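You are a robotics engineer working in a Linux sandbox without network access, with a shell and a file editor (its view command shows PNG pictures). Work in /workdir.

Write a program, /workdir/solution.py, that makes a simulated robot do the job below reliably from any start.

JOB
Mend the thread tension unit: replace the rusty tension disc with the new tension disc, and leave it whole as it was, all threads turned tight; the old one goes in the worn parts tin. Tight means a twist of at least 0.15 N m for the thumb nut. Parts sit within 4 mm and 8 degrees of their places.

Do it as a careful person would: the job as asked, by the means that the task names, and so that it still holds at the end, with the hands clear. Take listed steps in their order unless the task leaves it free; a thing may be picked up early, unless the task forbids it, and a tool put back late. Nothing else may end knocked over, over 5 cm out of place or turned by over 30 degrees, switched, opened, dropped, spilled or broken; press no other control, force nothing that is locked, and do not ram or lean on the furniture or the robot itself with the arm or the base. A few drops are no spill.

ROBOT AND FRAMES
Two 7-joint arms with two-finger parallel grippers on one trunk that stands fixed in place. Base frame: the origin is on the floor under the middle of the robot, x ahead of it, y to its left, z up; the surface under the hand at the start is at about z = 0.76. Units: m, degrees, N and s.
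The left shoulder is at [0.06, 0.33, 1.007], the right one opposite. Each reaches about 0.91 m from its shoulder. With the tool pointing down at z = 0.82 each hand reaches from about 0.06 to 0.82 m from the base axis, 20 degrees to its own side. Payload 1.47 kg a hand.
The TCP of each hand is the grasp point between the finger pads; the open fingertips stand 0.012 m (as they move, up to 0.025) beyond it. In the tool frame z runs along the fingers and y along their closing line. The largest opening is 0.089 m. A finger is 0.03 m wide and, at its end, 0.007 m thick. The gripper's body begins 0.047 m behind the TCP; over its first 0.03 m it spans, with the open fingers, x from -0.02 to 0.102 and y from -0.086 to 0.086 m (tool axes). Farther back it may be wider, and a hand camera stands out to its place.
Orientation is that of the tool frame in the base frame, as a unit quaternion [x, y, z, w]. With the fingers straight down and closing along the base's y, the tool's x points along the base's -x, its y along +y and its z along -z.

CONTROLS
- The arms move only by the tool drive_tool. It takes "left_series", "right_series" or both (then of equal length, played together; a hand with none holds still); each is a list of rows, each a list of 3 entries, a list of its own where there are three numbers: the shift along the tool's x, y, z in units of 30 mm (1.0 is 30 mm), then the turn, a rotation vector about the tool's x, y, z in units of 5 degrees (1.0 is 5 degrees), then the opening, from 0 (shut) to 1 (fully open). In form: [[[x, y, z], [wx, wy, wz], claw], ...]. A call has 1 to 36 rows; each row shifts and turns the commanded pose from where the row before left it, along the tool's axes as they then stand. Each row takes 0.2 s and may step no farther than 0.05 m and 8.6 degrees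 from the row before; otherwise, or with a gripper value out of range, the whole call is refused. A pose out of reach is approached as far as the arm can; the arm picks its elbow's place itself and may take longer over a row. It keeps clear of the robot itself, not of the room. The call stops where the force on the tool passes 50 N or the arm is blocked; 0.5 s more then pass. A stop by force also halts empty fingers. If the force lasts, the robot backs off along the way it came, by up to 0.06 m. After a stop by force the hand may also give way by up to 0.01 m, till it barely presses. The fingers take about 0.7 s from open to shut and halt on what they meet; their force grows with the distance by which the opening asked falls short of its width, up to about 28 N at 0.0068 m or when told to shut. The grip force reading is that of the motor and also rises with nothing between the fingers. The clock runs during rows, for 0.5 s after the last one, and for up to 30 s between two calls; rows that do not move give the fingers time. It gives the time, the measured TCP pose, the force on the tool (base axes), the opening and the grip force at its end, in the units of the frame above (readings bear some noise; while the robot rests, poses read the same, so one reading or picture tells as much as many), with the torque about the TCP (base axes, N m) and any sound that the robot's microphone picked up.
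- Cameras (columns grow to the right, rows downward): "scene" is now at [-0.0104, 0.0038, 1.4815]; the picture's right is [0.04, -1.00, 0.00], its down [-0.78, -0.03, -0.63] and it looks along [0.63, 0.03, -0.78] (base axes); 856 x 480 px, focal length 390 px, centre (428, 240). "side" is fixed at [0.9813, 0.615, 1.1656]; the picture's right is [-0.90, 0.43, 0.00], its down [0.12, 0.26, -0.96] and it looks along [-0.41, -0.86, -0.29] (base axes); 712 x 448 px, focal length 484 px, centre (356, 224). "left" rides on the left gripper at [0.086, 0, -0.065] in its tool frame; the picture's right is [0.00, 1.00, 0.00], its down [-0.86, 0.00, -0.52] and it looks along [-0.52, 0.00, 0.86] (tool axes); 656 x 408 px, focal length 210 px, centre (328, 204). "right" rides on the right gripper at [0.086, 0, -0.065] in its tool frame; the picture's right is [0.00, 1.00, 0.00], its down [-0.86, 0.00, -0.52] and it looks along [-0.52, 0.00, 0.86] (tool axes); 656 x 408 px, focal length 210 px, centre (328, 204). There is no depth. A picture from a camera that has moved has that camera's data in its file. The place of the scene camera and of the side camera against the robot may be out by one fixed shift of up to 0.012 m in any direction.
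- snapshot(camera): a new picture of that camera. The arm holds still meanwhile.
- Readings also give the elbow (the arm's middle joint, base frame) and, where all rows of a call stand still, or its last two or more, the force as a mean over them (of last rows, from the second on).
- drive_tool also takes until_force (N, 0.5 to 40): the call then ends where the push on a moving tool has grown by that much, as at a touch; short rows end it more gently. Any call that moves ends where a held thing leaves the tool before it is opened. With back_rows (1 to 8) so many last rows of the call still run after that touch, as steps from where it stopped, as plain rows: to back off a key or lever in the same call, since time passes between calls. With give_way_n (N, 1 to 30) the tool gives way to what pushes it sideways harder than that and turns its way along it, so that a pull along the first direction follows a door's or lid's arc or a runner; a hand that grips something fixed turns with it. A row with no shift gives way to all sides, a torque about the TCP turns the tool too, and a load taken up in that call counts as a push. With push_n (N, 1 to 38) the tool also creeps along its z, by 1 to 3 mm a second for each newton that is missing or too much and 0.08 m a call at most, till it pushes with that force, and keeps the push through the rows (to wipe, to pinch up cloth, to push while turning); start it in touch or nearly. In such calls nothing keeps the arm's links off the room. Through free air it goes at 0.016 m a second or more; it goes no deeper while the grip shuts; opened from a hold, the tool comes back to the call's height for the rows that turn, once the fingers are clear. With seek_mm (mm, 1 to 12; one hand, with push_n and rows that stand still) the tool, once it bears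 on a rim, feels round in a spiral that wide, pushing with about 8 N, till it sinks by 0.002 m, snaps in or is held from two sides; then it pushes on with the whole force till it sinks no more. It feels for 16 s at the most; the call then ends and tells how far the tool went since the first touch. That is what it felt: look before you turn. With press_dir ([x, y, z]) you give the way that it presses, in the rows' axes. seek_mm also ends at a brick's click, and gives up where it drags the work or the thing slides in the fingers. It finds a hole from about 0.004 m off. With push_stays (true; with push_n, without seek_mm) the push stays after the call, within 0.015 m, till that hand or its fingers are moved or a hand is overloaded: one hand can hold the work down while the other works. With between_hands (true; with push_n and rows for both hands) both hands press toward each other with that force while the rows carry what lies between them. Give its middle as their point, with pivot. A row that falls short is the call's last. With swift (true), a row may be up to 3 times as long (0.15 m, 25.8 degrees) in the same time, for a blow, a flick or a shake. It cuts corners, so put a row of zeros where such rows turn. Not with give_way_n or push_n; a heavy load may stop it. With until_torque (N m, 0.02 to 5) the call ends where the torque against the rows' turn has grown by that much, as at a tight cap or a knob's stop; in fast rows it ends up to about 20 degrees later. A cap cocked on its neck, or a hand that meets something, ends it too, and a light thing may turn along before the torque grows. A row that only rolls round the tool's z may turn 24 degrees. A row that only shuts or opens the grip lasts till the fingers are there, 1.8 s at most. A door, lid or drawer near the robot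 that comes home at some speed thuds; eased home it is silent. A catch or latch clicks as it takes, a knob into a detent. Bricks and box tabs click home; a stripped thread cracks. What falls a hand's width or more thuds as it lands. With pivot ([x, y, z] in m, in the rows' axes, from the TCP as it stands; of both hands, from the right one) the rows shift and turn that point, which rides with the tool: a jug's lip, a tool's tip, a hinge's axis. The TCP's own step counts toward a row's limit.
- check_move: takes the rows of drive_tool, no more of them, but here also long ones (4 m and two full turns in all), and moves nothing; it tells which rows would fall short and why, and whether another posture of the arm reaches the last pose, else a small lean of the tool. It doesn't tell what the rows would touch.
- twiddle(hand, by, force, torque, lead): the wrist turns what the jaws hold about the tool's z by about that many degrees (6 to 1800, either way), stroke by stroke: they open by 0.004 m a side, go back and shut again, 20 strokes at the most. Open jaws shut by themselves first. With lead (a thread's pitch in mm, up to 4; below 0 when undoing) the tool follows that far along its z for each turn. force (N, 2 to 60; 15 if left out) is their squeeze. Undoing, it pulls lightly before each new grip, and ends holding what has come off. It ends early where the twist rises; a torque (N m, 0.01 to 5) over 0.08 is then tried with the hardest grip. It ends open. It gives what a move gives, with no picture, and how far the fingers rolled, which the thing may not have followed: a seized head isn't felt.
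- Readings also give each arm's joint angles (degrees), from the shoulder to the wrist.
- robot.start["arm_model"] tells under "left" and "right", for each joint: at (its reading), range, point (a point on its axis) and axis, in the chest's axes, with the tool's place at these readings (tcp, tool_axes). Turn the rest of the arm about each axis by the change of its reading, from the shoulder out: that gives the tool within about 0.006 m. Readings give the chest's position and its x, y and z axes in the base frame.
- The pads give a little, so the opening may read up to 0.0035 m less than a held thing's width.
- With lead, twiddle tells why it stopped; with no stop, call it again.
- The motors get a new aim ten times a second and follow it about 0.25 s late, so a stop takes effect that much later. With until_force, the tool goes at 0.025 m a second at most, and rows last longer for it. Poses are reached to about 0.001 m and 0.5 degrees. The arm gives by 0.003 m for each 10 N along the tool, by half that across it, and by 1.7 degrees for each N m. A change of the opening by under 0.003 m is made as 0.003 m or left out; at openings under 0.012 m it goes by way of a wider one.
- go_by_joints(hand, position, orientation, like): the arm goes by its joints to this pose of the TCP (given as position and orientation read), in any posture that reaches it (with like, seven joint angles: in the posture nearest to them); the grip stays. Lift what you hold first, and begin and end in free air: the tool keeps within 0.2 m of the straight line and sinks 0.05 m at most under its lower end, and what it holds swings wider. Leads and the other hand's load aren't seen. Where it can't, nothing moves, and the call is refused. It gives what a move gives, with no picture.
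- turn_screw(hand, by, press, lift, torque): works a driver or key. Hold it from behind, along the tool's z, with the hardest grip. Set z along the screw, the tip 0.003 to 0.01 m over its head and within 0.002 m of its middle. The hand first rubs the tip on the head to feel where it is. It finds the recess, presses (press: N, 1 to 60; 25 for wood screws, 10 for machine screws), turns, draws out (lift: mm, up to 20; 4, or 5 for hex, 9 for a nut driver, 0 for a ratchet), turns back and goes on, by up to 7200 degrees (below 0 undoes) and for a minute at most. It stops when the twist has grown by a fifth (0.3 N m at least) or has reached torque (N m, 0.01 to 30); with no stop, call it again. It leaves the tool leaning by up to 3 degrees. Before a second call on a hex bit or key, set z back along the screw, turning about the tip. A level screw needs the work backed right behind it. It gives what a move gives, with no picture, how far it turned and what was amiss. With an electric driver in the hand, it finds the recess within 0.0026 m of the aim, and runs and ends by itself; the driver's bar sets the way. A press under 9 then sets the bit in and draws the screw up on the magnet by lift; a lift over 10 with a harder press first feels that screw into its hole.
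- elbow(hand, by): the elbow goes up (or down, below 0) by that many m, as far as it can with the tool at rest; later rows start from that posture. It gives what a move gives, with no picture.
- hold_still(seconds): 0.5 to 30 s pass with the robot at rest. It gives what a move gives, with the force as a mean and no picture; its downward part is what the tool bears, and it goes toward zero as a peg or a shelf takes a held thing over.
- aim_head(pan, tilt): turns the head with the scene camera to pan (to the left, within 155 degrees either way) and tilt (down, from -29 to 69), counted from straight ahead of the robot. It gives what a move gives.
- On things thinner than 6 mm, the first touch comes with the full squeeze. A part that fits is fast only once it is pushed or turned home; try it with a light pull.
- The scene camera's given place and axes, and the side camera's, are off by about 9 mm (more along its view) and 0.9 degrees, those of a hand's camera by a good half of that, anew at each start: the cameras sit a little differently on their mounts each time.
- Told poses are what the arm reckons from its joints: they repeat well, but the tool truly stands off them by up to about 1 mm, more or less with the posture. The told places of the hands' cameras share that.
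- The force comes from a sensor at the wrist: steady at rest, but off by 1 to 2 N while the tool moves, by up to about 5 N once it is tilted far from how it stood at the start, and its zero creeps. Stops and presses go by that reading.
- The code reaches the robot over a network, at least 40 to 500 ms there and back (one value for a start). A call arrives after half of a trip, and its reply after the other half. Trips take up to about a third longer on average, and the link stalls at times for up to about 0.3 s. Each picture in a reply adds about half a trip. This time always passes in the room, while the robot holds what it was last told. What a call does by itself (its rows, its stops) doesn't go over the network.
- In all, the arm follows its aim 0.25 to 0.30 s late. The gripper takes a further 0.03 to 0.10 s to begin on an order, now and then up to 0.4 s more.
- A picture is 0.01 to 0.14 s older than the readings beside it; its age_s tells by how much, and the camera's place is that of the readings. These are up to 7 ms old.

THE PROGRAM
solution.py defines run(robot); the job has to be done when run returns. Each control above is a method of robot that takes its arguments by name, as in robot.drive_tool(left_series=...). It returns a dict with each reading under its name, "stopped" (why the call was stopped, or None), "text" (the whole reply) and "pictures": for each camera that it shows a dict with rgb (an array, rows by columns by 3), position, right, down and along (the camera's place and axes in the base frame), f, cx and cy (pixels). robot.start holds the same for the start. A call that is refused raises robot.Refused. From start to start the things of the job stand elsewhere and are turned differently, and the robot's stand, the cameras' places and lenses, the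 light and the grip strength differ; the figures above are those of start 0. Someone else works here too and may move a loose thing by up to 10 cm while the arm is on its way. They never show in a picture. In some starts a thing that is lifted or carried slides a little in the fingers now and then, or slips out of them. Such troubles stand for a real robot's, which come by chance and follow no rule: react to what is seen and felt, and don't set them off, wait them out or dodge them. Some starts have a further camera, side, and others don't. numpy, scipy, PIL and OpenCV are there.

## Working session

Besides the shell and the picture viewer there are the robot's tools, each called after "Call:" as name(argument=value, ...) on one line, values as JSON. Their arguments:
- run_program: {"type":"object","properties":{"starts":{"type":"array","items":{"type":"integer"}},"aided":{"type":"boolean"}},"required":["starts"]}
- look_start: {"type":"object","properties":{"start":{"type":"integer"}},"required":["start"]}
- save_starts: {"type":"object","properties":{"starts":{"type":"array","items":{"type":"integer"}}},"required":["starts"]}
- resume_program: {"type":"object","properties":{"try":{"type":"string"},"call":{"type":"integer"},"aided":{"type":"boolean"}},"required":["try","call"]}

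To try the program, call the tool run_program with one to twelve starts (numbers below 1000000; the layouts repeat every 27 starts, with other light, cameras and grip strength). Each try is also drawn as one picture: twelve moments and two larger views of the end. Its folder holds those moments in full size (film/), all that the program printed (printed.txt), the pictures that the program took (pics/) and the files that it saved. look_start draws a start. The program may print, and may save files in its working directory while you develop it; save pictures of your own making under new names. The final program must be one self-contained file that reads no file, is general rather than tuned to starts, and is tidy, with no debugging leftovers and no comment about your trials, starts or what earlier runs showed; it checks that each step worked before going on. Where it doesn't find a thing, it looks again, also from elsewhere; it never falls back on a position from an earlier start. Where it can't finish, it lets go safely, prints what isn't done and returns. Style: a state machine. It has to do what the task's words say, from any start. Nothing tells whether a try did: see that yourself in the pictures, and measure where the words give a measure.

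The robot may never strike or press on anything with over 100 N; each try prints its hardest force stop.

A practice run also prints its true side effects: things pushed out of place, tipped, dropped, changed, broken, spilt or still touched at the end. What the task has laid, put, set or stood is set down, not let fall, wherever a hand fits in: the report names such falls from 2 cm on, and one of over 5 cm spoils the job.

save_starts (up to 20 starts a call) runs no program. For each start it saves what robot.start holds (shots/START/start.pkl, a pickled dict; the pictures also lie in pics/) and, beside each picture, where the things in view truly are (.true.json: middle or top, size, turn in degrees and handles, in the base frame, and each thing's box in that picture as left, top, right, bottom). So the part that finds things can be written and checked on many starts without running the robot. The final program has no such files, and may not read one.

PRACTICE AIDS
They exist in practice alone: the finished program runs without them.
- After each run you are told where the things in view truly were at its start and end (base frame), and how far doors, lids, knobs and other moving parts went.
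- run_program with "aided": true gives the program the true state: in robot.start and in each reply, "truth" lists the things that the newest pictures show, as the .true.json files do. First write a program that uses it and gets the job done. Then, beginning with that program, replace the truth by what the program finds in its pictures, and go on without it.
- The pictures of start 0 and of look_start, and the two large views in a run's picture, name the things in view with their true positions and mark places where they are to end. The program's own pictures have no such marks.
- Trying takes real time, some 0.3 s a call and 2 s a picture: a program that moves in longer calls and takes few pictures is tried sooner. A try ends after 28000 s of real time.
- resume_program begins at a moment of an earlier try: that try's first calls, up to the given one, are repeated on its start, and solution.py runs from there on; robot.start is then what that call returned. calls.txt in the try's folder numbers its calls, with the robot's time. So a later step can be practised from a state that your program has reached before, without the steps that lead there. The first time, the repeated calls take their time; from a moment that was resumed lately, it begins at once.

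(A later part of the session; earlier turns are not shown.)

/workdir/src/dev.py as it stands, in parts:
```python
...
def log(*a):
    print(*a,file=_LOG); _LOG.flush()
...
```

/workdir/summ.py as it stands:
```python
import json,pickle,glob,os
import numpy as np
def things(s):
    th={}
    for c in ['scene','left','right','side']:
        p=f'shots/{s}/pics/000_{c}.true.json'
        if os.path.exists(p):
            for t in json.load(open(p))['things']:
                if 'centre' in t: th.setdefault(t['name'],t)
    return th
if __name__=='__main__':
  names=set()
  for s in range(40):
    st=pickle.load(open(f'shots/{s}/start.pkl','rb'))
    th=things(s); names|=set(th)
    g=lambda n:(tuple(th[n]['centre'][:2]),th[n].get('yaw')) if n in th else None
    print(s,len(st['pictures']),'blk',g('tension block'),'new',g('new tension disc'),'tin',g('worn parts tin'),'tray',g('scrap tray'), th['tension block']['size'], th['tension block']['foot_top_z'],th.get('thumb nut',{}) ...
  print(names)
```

```bash
cd /workdir; ls runs/013_start7; cat runs/013_start7/printed.txt | head -20; sed -n '40,110p' runs/013_start11/log.txt | cut -c1-280
```

```text
calls.txt
film
film.png
log.txt
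pics
printed.txt
shots.pkl
solution.py
LOST nut
#33 46s drive<wind<go r [727.2, -140.6, 851.7] ln0.0,0.0 yw58 j155 F[-0.3, -0.4, 0.0] Tz-0.01 w36.3/0  
#34 48s drive<set_opening<go r [727.1, -140.6, 851.7] ln0.0,0.0 yw57 j155 F[-0.9, 0.1, 0.3] Tz-0.01 w25.2/25  
#35 51s drive<go r [727.4, -140.7, 852.4] ln0.0,0.0 yw18 j-160 F[0.1, 0.8, 2.5] Tz-0.03 w25.2/25  nut[727, -141, 832] y-173 t0
#36 56s drive<wind<go r [727.0, -140.6, 851.8] ln-0.0,-0.2 yw57 j155 F[0.0, -0.3, 0.0] Tz0.00 w37.2/0  
#37 57s drive<set_opening<go r [727.2, -140.8, 852.4] ln-0.1,-0.1 yw57 j155 F[0.4, -0.3, 0.1] Tz-0.03 w25.2/25  
#38 60s drive<go r [727.1, -140.6, 853.4] ln0.1,-0.2 yw17 j-160 F[-0.8, 0.1, 2.6] Tz-0.03 w25.2/25  nut[727, -141, 833] y148 t0
#39 64s drive<wind<go r [726.9, -140.4, 853.3] ln-0.1,0.1 yw58 j155 F[0.0, 0.1, 0.1] Tz0.00 w37.2/0  
#40 66s drive<set_opening<go r [727.0, -140.7, 853.6] ln-0.1,0.1 yw58 j155 F[0.2, -0.2, 0.6] Tz-0.01 w25.6/25  
#41 69s drive<go r [727.2, -140.8, 854.6] ln-0.0,0.1 yw18 j-160 F[-0.1, 0.2, 2.4] Tz-0.01 w25.6/25  nut[727, -141, 834] y108 t0
#42 73s drive<wind<go r [727.2, -140.7, 853.8] ln0.0,0.0 yw57 j155 F[-0.3, -0.3, 0.0] Tz0.00 w36.3/0  
#43 74s drive<set_opening<go r [727.2, -140.4, 854.3] ln0.0,0.0 yw57 j155 F[-0.9, 0.5, 0.1] Tz0.00 w25.2/25  
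#44 78s drive<go r [727.7, -140.6, 855.0] ln-0.1,-0.1 yw17 j-160 F[-0.2, 0.1, 2.3] Tz0.01 w25.2/25  nut[727, -141, 835] y68 t0
#45 82s drive<wind<go r [727.4, -141.3, 855.7] ln0.1,-0.1 yw57 j156 F[-0.2, -0.2, 0.0] Tz0.01 w37.2/0  
#46 83s drive<set_opening<go r [727.4, -140.0, 855.4] ln0.1,-0.1 yw57 j156 F[-0.9, 0.2, 0.4] Tz-0.01 w25.2/25  
#47 87s drive<go r [727.9, -140.6, 856.4] ln0.2,0.1 yw17 j-160 F[3.0, 1.9, 2.9] Tz-0.02 w24.8/25  nut[727, -141, 836] y29 t0
#48 88s drive<lift<go r [727.8, -140.6, 856.4] ln0.3,0.3 yw17 j-160 F[3.5, 2.1, -1.1] Tz-0.03 w24.8/25  
#49 89s drive<lift<go r [727.3, -140.6, 869.5] ln-0.3,-0.1 yw17 j-161 F[-0.1, 0.5, -11.5] Tz0.01 w24.8/25  blk[726, -141, 809] y-96 t0 cup[726, -141, 816] y-96 t0 spr[726, -141, 826] y-96 t0 nut[726, -141, 849] y29 t0 old[726, -141, 808] y-96 t0
#50 snap 8 right snap<go blk[726, -141, 811] y-96 t0 cup[726, -141, 818] y-96 t0 spr[726, -141, 827] y-96 t0 nut[726, -141, 850] y29 t0 old[726, -141, 810] y-96 t0
plan [ 0.649 -0.236] (np.float64(0.7388649168301106), np.float64(-20.0), 0)
#51 91s drive<move<over<park<go r [647.9, -236.3, 871.1] ln-0.3,-0.2 yw-20 j-117 F[-0.9, 0.1, -10.9] Tz0.00 w24.8/25  blk[647, -236, 811] y-133 t0 cup[647, -236, 818] y-133 t0 spr[647, -236, 827] y-133 t0 nut[647, -236, 850] y-8 t0 old[647, -236, 810] y-133 t0
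#52 snap 9 right snap<park<go blk[648, -236, 811] y-133 t0 cup[648, -236, 818] y-133 t0 spr[648, -236, 827] y-133 t0 nut[648, -236, 850] y-8 t0 old[648, -236, 810] y-133 t0
#53 93s drive<lift<park<go r [652.0, -237.8, 852.0] ln0.2,-0.2 yw-20 j-117 F[-1.6, -0.8, -8.4] Tz0.01 w24.4/26 stops so far: 1, the hardest at 50 N STOP 4 (right hand): the force on the tool passed its limit at 50 N (the readings are from after the stop) blk[649, -237, 796] y-133
#54 94s drive<lift<feel_down<park<go r [652.1, -237.8, 852.0] ln0.2,-0.0 yw-20 j-117 F[-0.5, 0.0, -8.4] Tz0.01 w24.4/26 stops so far: 1, the hardest at 50 N STOP 2 (right hand): force 
#55 95s drive<set_opening<park<go r [652.3, -237.7, 852.3] ln0.3,-0.1 yw-20 j-117 F[-0.3, -0.1, 0.0] Tz0.00 w37.6/0 stops so far: 1, the hardest at 50 N 
#56 snap 10 right snap<park<go 
#57 96s drive<lift<park<go r [652.0, -238.0, 872.0] ln0.2,-0.0 yw-20 j-117 F[-0.3, -0.5, 0.2] Tz0.00 w37.6/0 stops so far: 1, the hardest at 50 N 
#58 snap 11 right snap<park<go 
#59 98s drive<move<over<take<go r [648.8, -236.5, 872.0] ln0.2,-0.0 yw-19 j-118 F[-0.2, -0.1, 0.1] Tz0.00 w25.6/0 stops so far: 1, the hardest at 50 N 
#60 snap 12 right snap<take<go 
#61 100s drive<move<take<go r [648.6, -236.3, 864.8] ln0.1,-0.1 yw-18 j-118 F[-0.2, 0.3, 0.6] Tz0.00 w25.6/0 stops so far: 1, the hardest at 50 N 
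#62 102s drive<lift<feel_down<take<go r [648.9, -237.2, 835.0] ln0.2,-0.1 yw-19 j-117 F[-0.1, -0.3, 0.4] Tz0.00 w25.6/0 stops so far: 1, the hardest at 50 N 
#63 snap 13 right snap<take<go 
#64 103s drive<set_opening<take<go r [648.9, -236.9, 835.3] ln0.2,-0.1 yw-19 j-117 F[0.1, 0.0, 0.4] Tz-0.01 w24.4/25 stops so far: 1, the hardest at 50 N 
LOST spr
#65 snap 14 right snap 
#66 106s rest r [648.9, -236.9, 835.3] ln0.2,-0.1 yw-19 j-117 F[0.1, 0.2, 0.5] Tz-0.01 w24.4/25 stops so far: 1, the hardest at 50 N 
#67 108s drive<lift r [649.0, -236.8, 900.6] ln0.1,-0.1 yw-19 j-119 F[-0.2, -0.2, -11.3] Tz0.00 w24.4/25 stops so far: 1, the hardest at 50 N blk[649, -237, 861] y-133 t0 cup[649, -237, 868] y-133 t0 spr[649, -237, 878] y-133 t0 nut[649, -237, 901] y-5 t0 old[649, -237, 860] y-13
#68 snap 15 right snap spr[649, -237, 877] y-133 t0
#69 110s drive<move r [569.0, -237.5, 959.6] ln0.1,-0.1 yw-19 j-114 F[-0.6, 0.3, -11.0] Tz0.00 w24.4/25 stops so far: 1, the hardest at 50 N blk[569, -237, 921] y-133 t0 cup[569, -237, 927] y-133 t0 spr[569, -237, 937] y-133 t0 nut[569, -237, 960] y-5 t0 old[569, -237, 919] y-133
#70 snap 16 right snap cup[569, -237, 928] y-133 t0 old[569, -237, 920] y-133 t0
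```

```bash
cd /workdir; cat > slides.py <<'EOF'
import re,sys,glob,numpy as np
for d in sys.argv[1:]:
    st={}; out=[]; held=None; base=None
    for l in open(d+'/log.txt'):
        m=re.match(r'#(\d+) (\d+)s (\S+) [lr] \[([^\]]*)\].* w([\d.]+)/(\d+)',l)
        ch=re.findall(r'(\w{3})\[(-?\d+), (-?\d+), (-?\d+)\] y(-?\d+) t(\d+)',l)
        if m: tcp=np.array([float(x) for x in m.group(4).split(',')]); w=float(m.group(5)); f=int(m.group(6))
        for k,x,y,z,yw,t in ch:
            p=np.array([x,y,z],float)
            if k in st and m is not None or k in st:
                near=np.linalg.norm(p-tcp+[0,0,22])<12
                if not near and np.linalg.norm(p-st[k])>2.5 and k in('blk','tin','new'): out.append('%s %s moved %s'%(l.split()[0],k,p-st[k]))
                if near and f>8 and m and p[2]>845:
                    o=p-tcp
                    if np.hypot(*o[:2])>1.8 or int(t)>2: out.append('%s %s off %s t%s'%(l.split()[0],k,o.round(1),t))
                    if held==k and abs(o[2]-base)>1.6: out.append('%s %s dz %.1f'%(l.split()[0],k,o[2]-base))
                    held,base=k,o[2]
            st[k]=p
        if m and f<8: held=None
    print(d,'; '.join(out[:14]))
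EOF
python3 slides.py runs/013_*
python3 - <<'EOF'
import pickle,numpy as np,sys
sys.path.insert(0,'/workdir')
from summ import things
for s in (0,1,2,3,4,5,6,7,8,9,11,14):
    sh=pickle.load(open(f'/workdir/runs/013_start{s}/shots.pkl','rb'))
    T=things(s)
    t=sh[3]['truth']
    print(s,[ (k,np.round((np.array(t[k]['centre'])-np.array(T[n]['centre']))*1000).tolist()) for k,n in (('blk','tension block'),('new','new tension disc'),('tin','worn parts tin')) if n in T])
print(sh[3]['last'].keys())
EOF
```

```text
runs/013_start0 
runs/013_start1 
runs/013_start11 #51 blk moved [-79. -95.   0.]; #53 blk moved [  1.  -1. -15.]; #67 blk moved [ 0.  0. 65.]; #69 blk moved [-80.   0.  60.]
runs/013_start14 #124 new off [  6.   -2.4 -23.8] t0; #126 new off [  6.2  -2.8 -24.1] t0; #204 blk moved [-7. -2.  0.]; #204 new moved [-6. -2.  0.]
runs/013_start2 
runs/013_start3 #110 old off [  4.1   8.5 -20.7] t24; #110 old dz 1.8
runs/013_start4 #146 cup off [  1.9   0.1 -23.5] t0; #149 cup off [  1.7   0.6 -23.6] t0
runs/013_start5 
runs/013_start6 
runs/013_start7 
runs/013_start8 #188 blk moved [-3.  1.  0.]; #188 new moved [-3.  0.  0.]
runs/013_start9 #193 nut off [  1.6  -1.2 -19.3] t1; #195 nut off [  2.1  -0.7 -19.7] t1
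0 [('blk', [0.0, 0.0, 0.0]), ('new', [0.0, 0.0, 0.0]), ('tin', [0.0, 0.0, 0.0])]
1 [('blk', [0.0, 0.0, 0.0]), ('new', [0.0, 0.0, 0.0]), ('tin', [0.0, 0.0, 0.0])]
2 [('blk', [0.0, 0.0, 0.0]), ('new', [0.0, 0.0, 0.0]), ('tin', [0.0, 0.0, 0.0])]
3 [('blk', [0.0, 0.0, 0.0]), ('new', [0.0, 0.0, 0.0]), ('tin', [0.0, 0.0, 0.0])]
4 [('blk', [0.0, 0.0, 0.0]), ('new', [0.0, 0.0, 0.0]), ('tin', [0.0, 0.0, 0.0])]
5 [('blk', [0.0, 0.0, 0.0]), ('new', [0.0, 0.0, 0.0]), ('tin', [0.0, 0.0, 0.0])]
6 [('blk', [0.0, 0.0, 0.0]), ('new', [0.0, 0.0, 0.0]), ('tin', [0.0, 0.0, 0.0])]
7 [('blk', [0.0, 0.0, 0.0]), ('new', [0.0, 0.0, 0.0]), ('tin', [0.0, 0.0, 0.0])]
8 [('blk', [0.0, 0.0, 0.0]), ('new', [0.0, 0.0, 0.0]), ('tin', [0.0, 0.0, 0.0])]
9 [('blk', [0.0, 0.0, 0.0]), ('new', [0.0, 0.0, 0.0]), ('tin', [0.0, 0.0, 0.0])]
11 [('blk', [0.0, 0.0, 0.0]), ('new', [0.0, 0.0, 0.0]), ('tin', [0.0, 0.0, 0.0])]
14 [('blk', [0.0, 0.0, 0.0]), ('new', [0.0, 0.0, 0.0]), ('tin', [0.0, 0.0, 0.0])]
dict_keys(['stopped', 'time_s', 'left_position', 'left_orientation', 'left_ft_force', 'left_wrist_torque', 'left_gripper_width', 'left_gripper_force', 'left_joint angles', 'left_elbow', 'right_position', 'right_orientation', 'right_ft_force', 'right_wrist_torque', 'right_gripper_width', 'right_gripper_force', 'right_joint angles', 'right_elbow', "right joints allow a turn about the tool's z of", 'chest position', 'chest axes', 'head pan, tilt'])
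```

```bash
cd /workdir; grep -E "^#(19[89]|20[0-9]) " runs/013_start14/log.txt | cut -c1-300; echo; grep -E "^#(18[2-9]|190) " runs/013_start8/log.txt | cut -c1-300; echo;  grep -E "^#(14[3-9]|15[0-2]) " runs/013_start4/log.txt | cut -c1-260; echo; grep -h "since the first touch" runs/013_*/log.txt | wc -l
```

```text
#198 268s drive<lift<over<fit<go r [565.7, -287.5, 875.3] ln0.0,-0.2 yw-80 j-89 F[0.1, -0.2, -0.4] Tz-0.01 w25.2/28  nut[566, -287, 855] y-86 t0
#199 270s drive<move<over<fit<go r [630.7, -171.6, 875.0] ln-0.1,-0.1 yw-8 j-143 F[0.0, -0.3, 0.0] Tz-0.02 w25.2/28  nut[630, -172, 855] y-14 t0
#200 snap 63 right snap<fit<go nut[629, -172, 855] y-14 t0
#201 271s drive<move<fit<go r [631.2, -171.5, 868.7] ln-0.1,0.0 yw-7 j-143 F[-0.1, -0.3, 0.0] Tz-0.01 w25.2/28  nut[630, -172, 848] y-14 t0
#202 272s drive<lift<feel_down<fit<go r [631.3, -171.5, 859.4] ln-0.1,0.0 yw-7 j-143 F[-0.5, 0.2, 0.5] Tz0.00 w25.2/28 STOP 4 (right hand): force nut[630, -172, 839] y-14 t0
#203 snap 64 right snap<fit<go 
#204 290s drive<fit<go r [624.3, -173.3, 856.3] ln0.1,0.1 yw-7 j-144 F[-0.6, -0.8, 6.7] Tz0.01 w25.2/28 the right tool went since the first touch: [-0.0064, -0.0021, -0.0004] blk[623, -174, 796] y-137 t0 new[624, -174, 795] y48 t0 cup[623, -174, 803] y-134 t0 spr[625, -175, 812] y-134 t0 nut[623, -1
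#205 snap 65 right snap<fit<go 
#206 294s drive<go r [623.6, -172.7, 855.2] ln0.1,0.2 yw53 j136 F[0.8, 2.1, 2.6] Tz0.02 w25.2/28  
#207 snap 66 right snap<go 
#208 295s drive<lift<go r [623.6, -172.8, 855.2] ln0.1,0.4 yw53 j136 F[2.7, 1.9, 0.8] Tz0.01 w25.2/28  
#209 296s drive<lift<go r [623.5, -173.5, 854.9] ln0.1,0.4 yw53 j136 F[4.3, 1.4, -3.5] Tz0.00 w25.2/28  new[623, -175, 795] y47 t0 cup[623, -175, 803] y-134 t0 spr[624, -175, 812] y-134 t0

#182 270s drive<lift<over<fit<go l [619.1, 12.4, 874.9] ln0.1,0.0 yw10 j-136 F[-0.4, 0.2, -0.1] Tz0.01 w24.8/28  nut[618, 11, 854] y-33 t0
#183 274s drive<move<over<fit<go l [582.1, -111.5, 874.6] ln0.2,0.4 yw-74 j134 F[0.4, -0.2, 0.0] Tz0.02 w24.8/28  nut[582, -112, 854] y-118 t0
#184 snap 58 left snap<fit<go nut[581, -113, 854] y-118 t0
#185 275s drive<move<fit<go l [583.2, -111.5, 867.7] ln0.1,0.2 yw-75 j134 F[-0.3, 0.0, -0.2] Tz0.01 w24.8/28  nut[583, -111, 847] y-118 t0
#186 277s drive<lift<feel_down<fit<go l [583.2, -111.9, 859.4] ln-0.0,0.3 yw-75 j134 F[-1.0, -0.4, -0.3] Tz0.01 w24.8/28 STOP 4 (left hand): force nut[583, -112, 839] y-118 t0
#187 snap 59 left snap<fit<go 
#188 295s drive<fit<go l [580.0, -111.5, 856.8] ln-0.2,-0.0 yw-74 j134 F[3.0, -0.1, 3.8] Tz0.02 w24.8/28 the left tool went since the first touch: [-0.0027, 0.0005, -0.0002] blk[579, -111, 796] y-100 t0 new[579, -112, 795] y-112 t0 cup[579, -111, 803] y-99 t0 spr[580, -111, 812] y-101 t0 nut[579, -1
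#189 snap 60 left snap<fit<go 
#190 299s drive<go l [580.1, -111.2, 855.7] ln0.2,0.4 yw-14 j-146 F[2.0, 1.2, 2.7] Tz0.03 w24.8/28  

#143 205s drive<lift<feel_down<pick<go l [566.8, -76.8, 787.9] ln0.1,-0.1 yw20 j-128 F[0.1, -0.5, -0.3] Tz-0.01 w48.5/0  
#144 snap 43 left snap<pick<go 
#145 206s drive<set_opening<pick<go l [566.7, -77.0, 788.0] ln0.1,-0.1 yw20 j-128 F[0.0, -0.6, -0.3] Tz-0.01 w32.0/28  
#146 208s drive<lift<pick<go l [567.1, -77.1, 872.5] ln0.1,-0.1 yw20 j-126 F[0.3, -0.1, -0.5] Tz-0.01 w32.0/28  cup[569, -77, 849] y-100 t0
#147 snap 44 left snap<pick<go 
#148 209s drive<lift<over<fit<go l [567.2, -77.4, 876.0] ln0.1,-0.1 yw20 j-126 F[0.4, -0.3, -0.8] Tz-0.01 w32.0/28  cup[568, -77, 852] y-100 t0
#149 212s drive<move<over<fit<go l [710.3, 78.4, 875.6] ln0.1,0.1 yw24 j-140 F[0.4, -0.3, -0.3] Tz0.00 w32.0/28  cup[712, 79, 852] y-97 t0
#150 snap 45 left snap<fit<go 
#151 213s drive<move<fit<go l [708.9, 80.1, 869.4] ln0.1,0.1 yw24 j-140 F[-0.1, -0.1, -0.9] Tz-0.01 w32.0/28  cup[710, 81, 845] y-97 t0
#152 216s drive<lift<feel_down<fit<go l [709.1, 80.0, 847.4] ln-0.0,0.1 yw24 j-140 F[0.2, -0.2, 0.3] Tz-0.01 w32.0/28 STOP 8 (left hand): force cup[710, 81, 823] y-97 t0

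26
```

```bash
cd /workdir; ls runs/013_start0/pics | head -12; python3 - <<'EOF'
import pickle
sh=pickle.load(open('/workdir/runs/013_start0/shots.pkl','rb'))
print(sh[2]['cam']); print(sh[2]['truth']['blk']); print(sh[2]['truth']['tin'])
print([(i,s['tag'].replace('snap<','').replace('<go','')) for i,s in enumerate(sh)])
EOF
cat > ds.py <<'EOF'
import pickle,glob,os,numpy as np,cv2
def load(run):
    sh=pickle.load(open(run+'/shots.pkl','rb'))
    fs=sorted(f for f in glob.glob(run+'/pics/*.png') if not os.path.basename(f).startswith('000_'))
    for s,f in zip(sh,fs): s['file']=f
    return sh
def pic(s):
    c=dict(s['cam']); c['rgb']=cv2.imread(s['file'])[:,:,::-1].copy(); return c
def montage(ims,cols,out,scale=1):
    h=max(i.shape[0] for i in ims); w=max(i.shape[1] for i in ims)
    rows=(len(ims)+cols-1)//cols; M=np.zeros((rows*h,cols*w,3),'u1')
    for k,i in enumerate(ims):
        if i.ndim==2: i=np.dstack([i]*3)
        M[k//cols*h:k//cols*h+i.shape[0],k%cols*w:k%cols*w+i.shape[1]]=i
    if scale!=1: M=cv2.resize(M,None,fx=scale,fy=scale,interpolation=cv2.INTER_CUBIC if scale>1 else cv2.INTER_AREA)
    cv2.imwrite(out,M[:,:,::-1])
EOF
python3 - <<'EOF'
import sys; sys.path.insert(0,'/workdir')
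from ds import *
sh=load('/workdir/runs/013_start0')
montage([pic(sh[i])['rgb'] for i in (1,2,3,6)],2,'/workdir/pics/a.png')
EOF
```

```text
000_left.json
000_left.png
000_right.json
000_right.png
000_scene.json
000_scene.png
000_side.json
000_side.png
005_scene.json
005_scene.png
007_right.json
007_right.png
{'position': array([ 0.5022, -0.1   ,  0.9544]), 'right': array([ 9.750e-02,  9.952e-01, -9.000e-04]), 'down': array([ 0.8545, -0.0832,  0.5128]), 'along': array([ 0.5103, -0.0508, -0.8585]), 'f': 209.8, 'cx': 328.0, 'cy': 204.0, 'age_s': 0.032}
{'name': 'tension block', 'centre': [0.588, -0.108, 0.796], 'size': [0.096, 0.072, 0.072], 'yaw': -106.0, 'tilt': 0, 'foot_top_z': [0.76, 0.832]}
{'name': 'worn parts tin', 'centre': [0.524, 0.05, 0.771], 'size': [0.095, 0.075, 0.022], 'yaw': -59.0, 'tilt': 0, 'foot_top_z': [0.76, 0.782]}
[(0, 'go'), (1, 'go'), (2, 'go'), (3, 'go'), (4, 'go'), (5, 'go'), (6, 'go'), (7, 'go'), (8, 'go'), (9, 'park'), (10, 'park'), (11, 'park'), (12, 'take'), (13, 'take'), (14, 'take'), (15, 'park'), (16, 'park'), (17, 'park'), (18, 'take'), (19, 'take'), (20, 'take'), (21, 'take'), (22, 'take'), (23, 'take'), (24, 'park'), (25, 'park'), (26, 'park'), (27, 'take'), (28, 'take'), (29, 'take'), (30, 'go'), (31, 'go'), (32, 'pick'), (33, 'pick'), (34, 'pick'), (35, 'pick'), (36, 'fit'), (37, 'fit'), (38, 'fit'), (39, 'fit'), (40, 'pick'), (41, 'pick'), (42, 'pick'), (43, 'pick'), (44, 'fit'), (45, 'fit'), (46, 'fit'), (47, 'fit'), (48, 'pick'), (49, 'pick'), (50, 'pick'), (51, 'pick'), (52, 'fit'), (53, 'fit'), (54, 'fit'), (55, 'pick'), (56, 'pick'), (57, 'pick'), (58, 'pick'), (59, 'fit'), (60, 'fit'), (61, 'go'), (62, 'go'), (63, 'go')]
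```

View /workdir/pics/a.png

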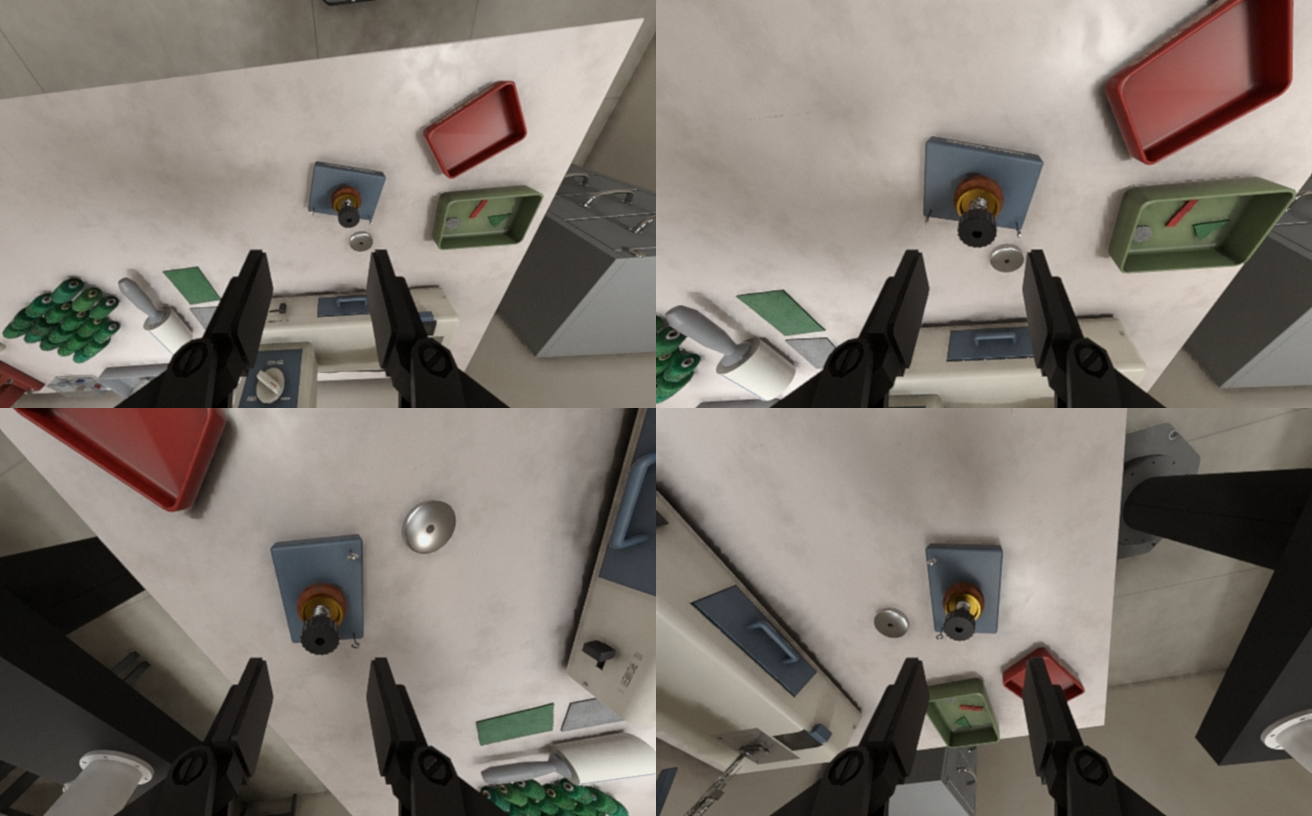

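```bash
cd /workdir; python3 - <<'EOF'
import sys; sys.path.insert(0,'/workdir')
from ds import *
sh=load('/workdir/runs/013_start0')
def crop(i,k,dz=0,r=55):
    c=pic(sh[i]); P=np.array(sh[i]['truth'][k]['centre'])+[0,0,dz]-c['position']; d=P@c['along']
    u=int(c['cx']+c['f']*(P@c['right'])/d); v=int(c['cy']+c['f']*(P@c['down'])/d)
    im=cv2.resize(cv2.getRectSubPix(c['rgb'],(2*r,2*r),(u,v)),None,fx=2.5,fy=2.5,interpolation=cv2.INTER_CUBIC)
    cv2.putText(im,'%d %s'%(i,k),(3,14),0,0.5,(255,255,0)); return im
L=[(2,'blk',.015),(7,'nut',0),(8,'nut',0),(12,'blk',.015),(14,'spr',0),(18,'blk',.015),(20,'blk',.01),(23,'cup',0),(27,'blk',.015),(29,'old',0),(32,'new',0),(33,'new',0),(36,'new',0),(39,'blk',.015),(41,'cup',0),(44,'cup',0),(49,'spr',0),(56,'nut',0),(59,'nut',0),(31,'old',0)]
montage([crop(*a) for a in L],5,'/workdir/pics/a.png')
EOF
```

```text
(no output)
```

View /workdir/pics/a.png

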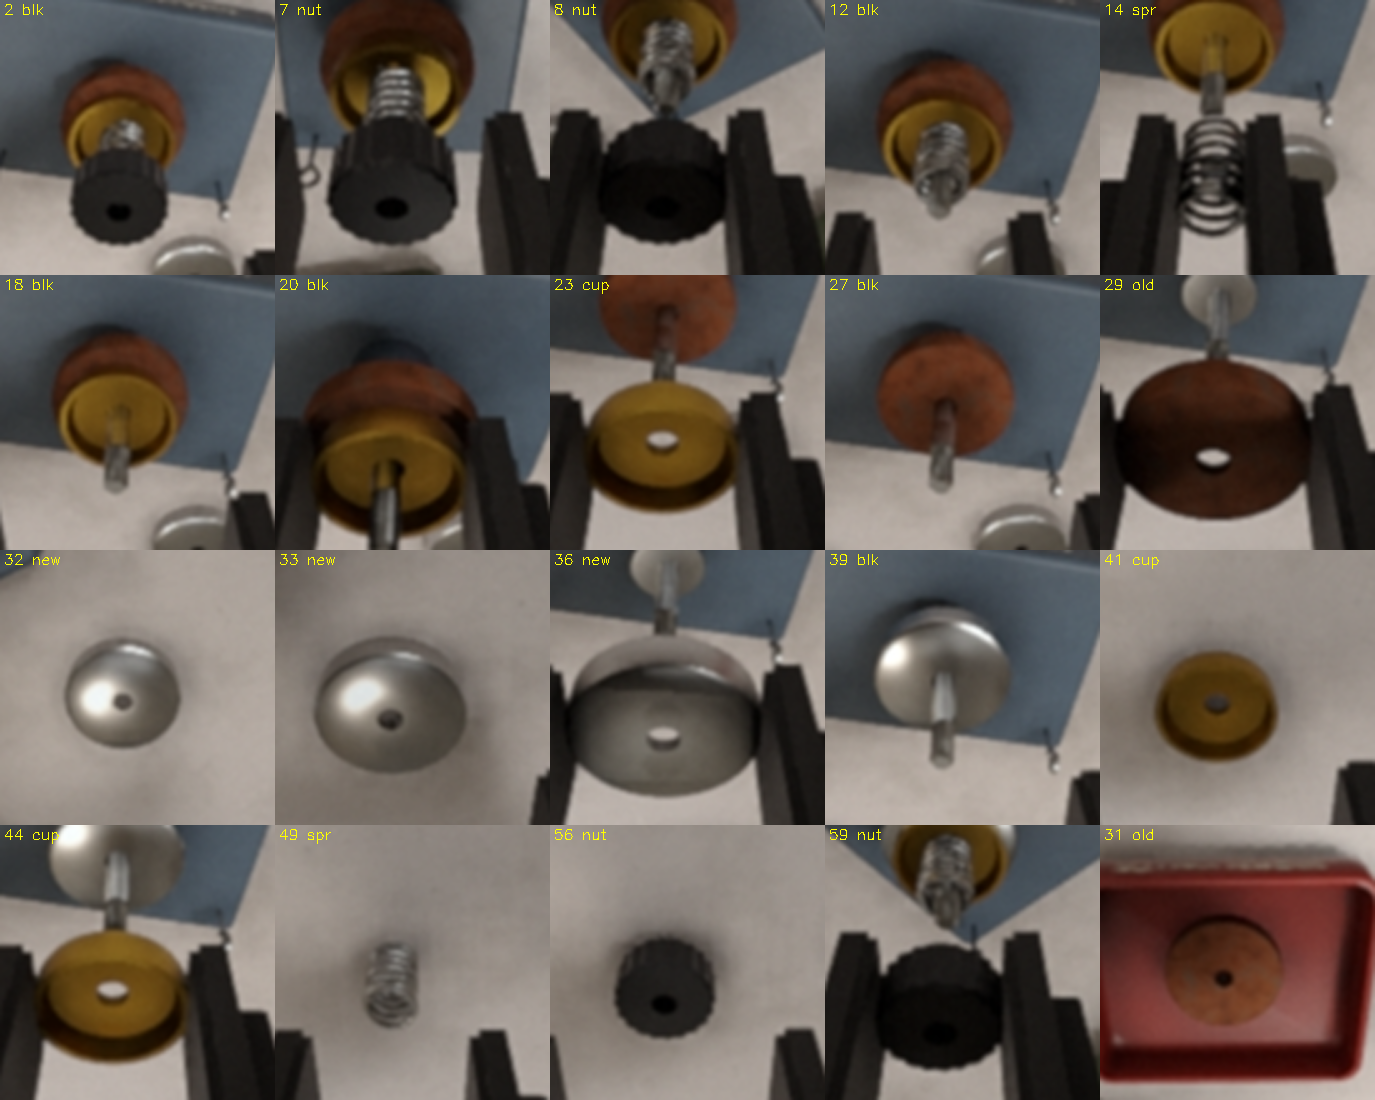

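```bash
cd /workdir; python3 - <<'EOF'
import sys; sys.path.insert(0,'/workdir')
from ds import *
from summ import things
def crop(c,p,r,sc):
    P=np.array(p)-c['position']; d=P@c['along']
    u=c['cx']+c['f']*(P@c['right'])/d; v=c['cy']+c['f']*(P@c['down'])/d
    return cv2.resize(cv2.getRectSubPix(c['rgb'],(2*r,2*r),(float(u),float(v))),None,fx=sc,fy=sc,interpolation=cv2.INTER_CUBIC)
ims=[]
for s in range(40):
    st=pickle.load(open(f'/workdir/shots/{s}/start.pkl','rb')); c=st['pictures']['scene']
    im=crop(c,things(s)['new tension disc']['centre'],26,2.5); cv2.putText(im,str(s),(3,14),0,0.5,(255,255,0)); ims.append(im)
for s in (0,1,2,3,4,6,8,9,14):
    sh=load(f'/workdir/runs/013_start{s}')
    pk=[x for x in sh if 'pick' in x['tag']]
    for x,k in ((pk[0],'new'),(pk[-8],'spr'),(pk[-7],'spr')):
        im=crop(pic(x),x['truth'][k]['centre'],43,1.5); cv2.putText(im,str(s),(3,14),0,0.5,(255,255,0)); ims.append(im)
montage(ims,10,'/workdir/pics/a.png')
EOF
```

```text
(no output)
```

View /workdir/pics/a.png

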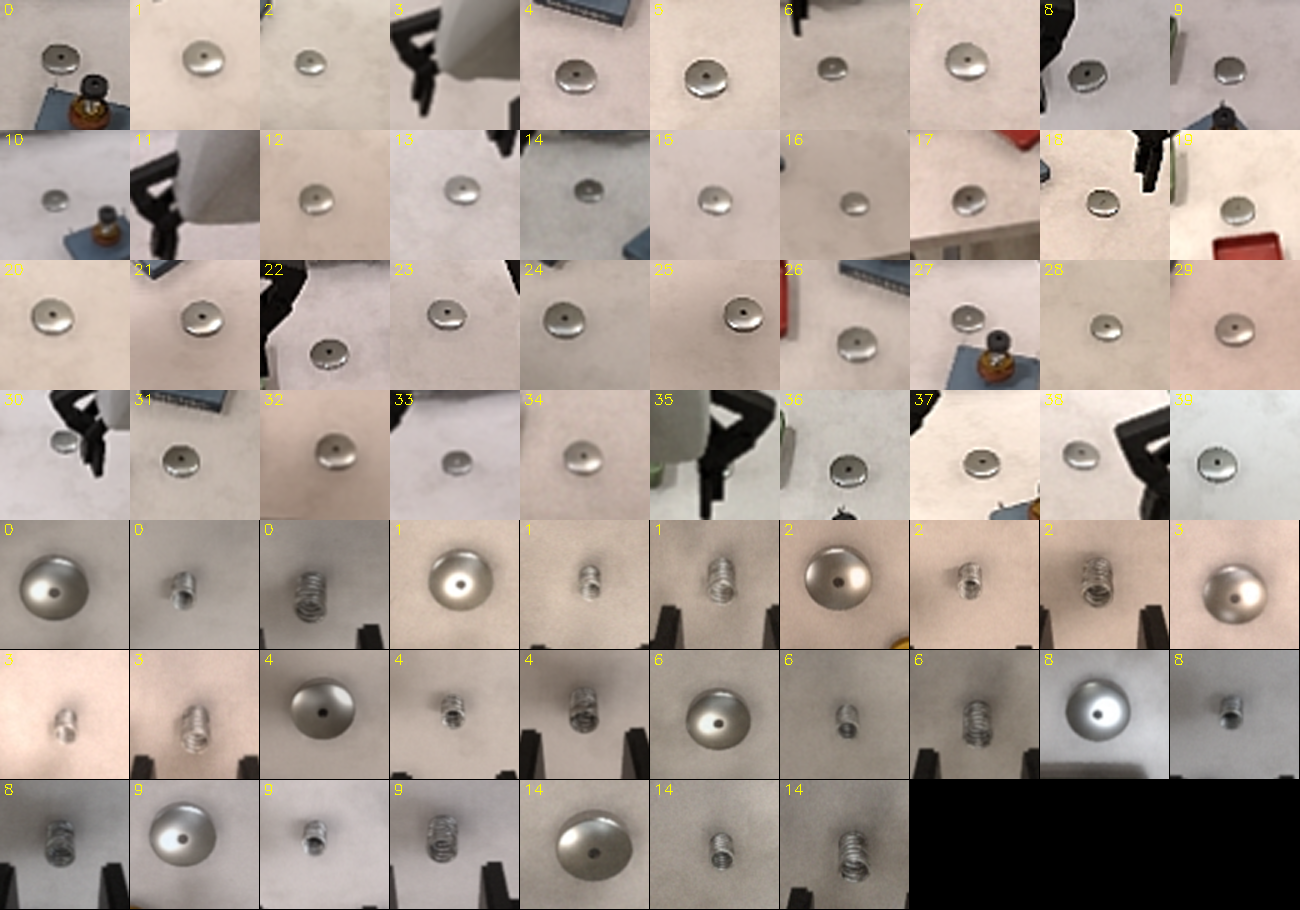

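```bash
cd /workdir; cat > colstat.py <<'EOF'
import sys; sys.path.insert(0,'/workdir')
from ds import *
from summ import things
from collections import defaultdict
R=defaultdict(list)
def proj(c,P):
    P=np.asarray(P)-c['position']; d=P@c['along']
    return np.stack([c['cx']+c['f']*(P@c['right'])/d-.5,c['cy']+c['f']*(P@c['down'])/d-.5],-1)
def samp(L,uv): return cv2.remap(L,uv[None,:,0].astype('f4'),uv[None,:,1].astype('f4'),cv2.INTER_LINEAR)[0]
a=np.linspace(0,6.28,40,endpoint=False); ring=np.stack([np.cos(a),np.sin(a),0*a],-1)
def add(name,c,k,t):
    L=np.log(cv2.GaussianBlur(c['rgb'].astype('f4'),(0,0),0.7)+6)
    p=np.array(t['centre'])
    g=np.concatenate([ring*r for r in(0.06,0.09,0.12,0.15)])+[p[0],p[1],0.76]; uv=proj(c,g); ok=(uv[:,0]>0)&(uv[:,0]<L.shape[1]-1)&(uv[:,1]>0)&(uv[:,1]<L.shape[0]-1)
    S=samp(L,uv[ok]); S=S[S.mean(1)>=np.median(S.mean(1))]; ref=np.median(S,0)
    r,dz={'nut':(0.008,0.0075),'cup':(0.009,0),'old':(0.014,0.003),'new':(0.013,0.003),'spr':(0.004,0),'blk':(0.031,-0.016),'tin':(0.026,-0.005)}[k]
    if 'held' in name: r*=0.7
    D=samp(L,proj(c,ring*r+p+[0,0,dz]))-ref
    R[name].append(np.median(np.stack([D.mean(1),D[:,0]-D[:,1],D[:,1]-D[:,2]],-1),0))
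    R['ref'].append([ref.mean(),ref[0]-ref[1],ref[1]-ref[2]])
for s in (0,1,2,3,4,5,6,7,8,9,14):
    sh=load(f'/workdir/runs/013_start{s}')
    for x in sh[1:]:
        T=x['truth']; l=x['last']; side=x['camera']; tcp=np.array(l[side+'_position']); f=l[side+'_gripper_force']
        for k in ('nut','cup','old','new','spr','tin','blk'):
            p=np.array(T[k]['centre'])
            if np.hypot(*(p-tcp)[:2])>0.02: continue
            onstud=np.hypot(*(p-T['blk']['centre'])[:2])<0.005
            if f>8 and abs(tcp[2]-0.022-p[2])<0.006 and k not in('blk','tin'): add(k+' held',pic(x),k,T[k])
            elif k in('blk','tin'):
                if tcp[2]>0.86: add(k,pic(x),k,T[k])
            elif p[2]<0.78 and tcp[2]>0.81 : add(k+' table',pic(x),k,T[k])
            elif onstud and f<8 and tcp[2]>0.86 and k in('old','nut'): add(k+' stud',pic(x),k,T[k])
for k in sorted(R):
    A=np.array(R[k]); print('%-10s n%3d'%(k,len(A)),*['%s[%.2f %.2f %.2f]'%(n,*np.percentile(A[:,i],[2,50,98])) for i,n in enumerate(('lum','R-G','G-B'))])
EOF
python3 colstat.py
```

```text
blk        n197 lum[-0.89 -0.71 -0.52] R-G[-0.16 -0.14 -0.07] G-B[-0.13 -0.11 -0.08]
cup held   n 89 lum[-1.75 -1.27 -0.66] R-G[0.20 0.28 0.34] G-B[0.90 1.06 1.28]
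cup table  n 27 lum[-1.50 -0.71 -0.02] R-G[0.08 0.20 0.34] G-B[0.37 0.97 1.23]
new held   n 39 lum[-1.23 -0.76 -0.40] R-G[-0.01 0.01 0.05] G-B[0.02 0.07 0.10]
new table  n 20 lum[-0.80 -0.44 -0.22] R-G[-0.02 0.00 0.03] G-B[-0.02 0.04 0.08]
nut held   n 73 lum[-2.39 -1.89 -1.30] R-G[-0.02 0.02 0.08] G-B[0.00 0.04 0.10]
nut stud   n 59 lum[-1.95 -1.36 -0.62] R-G[-0.03 -0.00 0.04] G-B[-0.04 0.00 0.04]
nut table  n 30 lum[-1.95 -1.13 -0.50] R-G[-0.03 0.02 0.04] G-B[-0.02 0.02 0.06]
old held   n 18 lum[-2.29 -1.85 -1.19] R-G[0.49 0.52 0.56] G-B[0.33 0.39 0.44]
old stud   n 79 lum[-1.56 -1.26 -0.99] R-G[0.07 0.30 0.54] G-B[0.01 0.41 1.07]
old table  n  9 lum[-1.31 -0.94 -0.81] R-G[0.45 0.49 0.54] G-B[0.36 0.38 0.41]
ref        n733 lum[5.01 5.20 5.47] R-G[0.01 0.06 0.13] G-B[-0.00 0.06 0.10]
spr held   n 47 lum[-2.06 -0.97 -0.39] R-G[-0.01 0.01 0.09] G-B[-0.00 0.02 0.07]
spr table  n 28 lum[-0.70 -0.32 -0.19] R-G[-0.02 -0.01 0.02] G-B[-0.01 0.01 0.04]
tin        n 18 lum[-1.11 -0.91 -0.58] R-G[0.54 0.69 0.81] G-B[-0.01 0.07 0.11]
```

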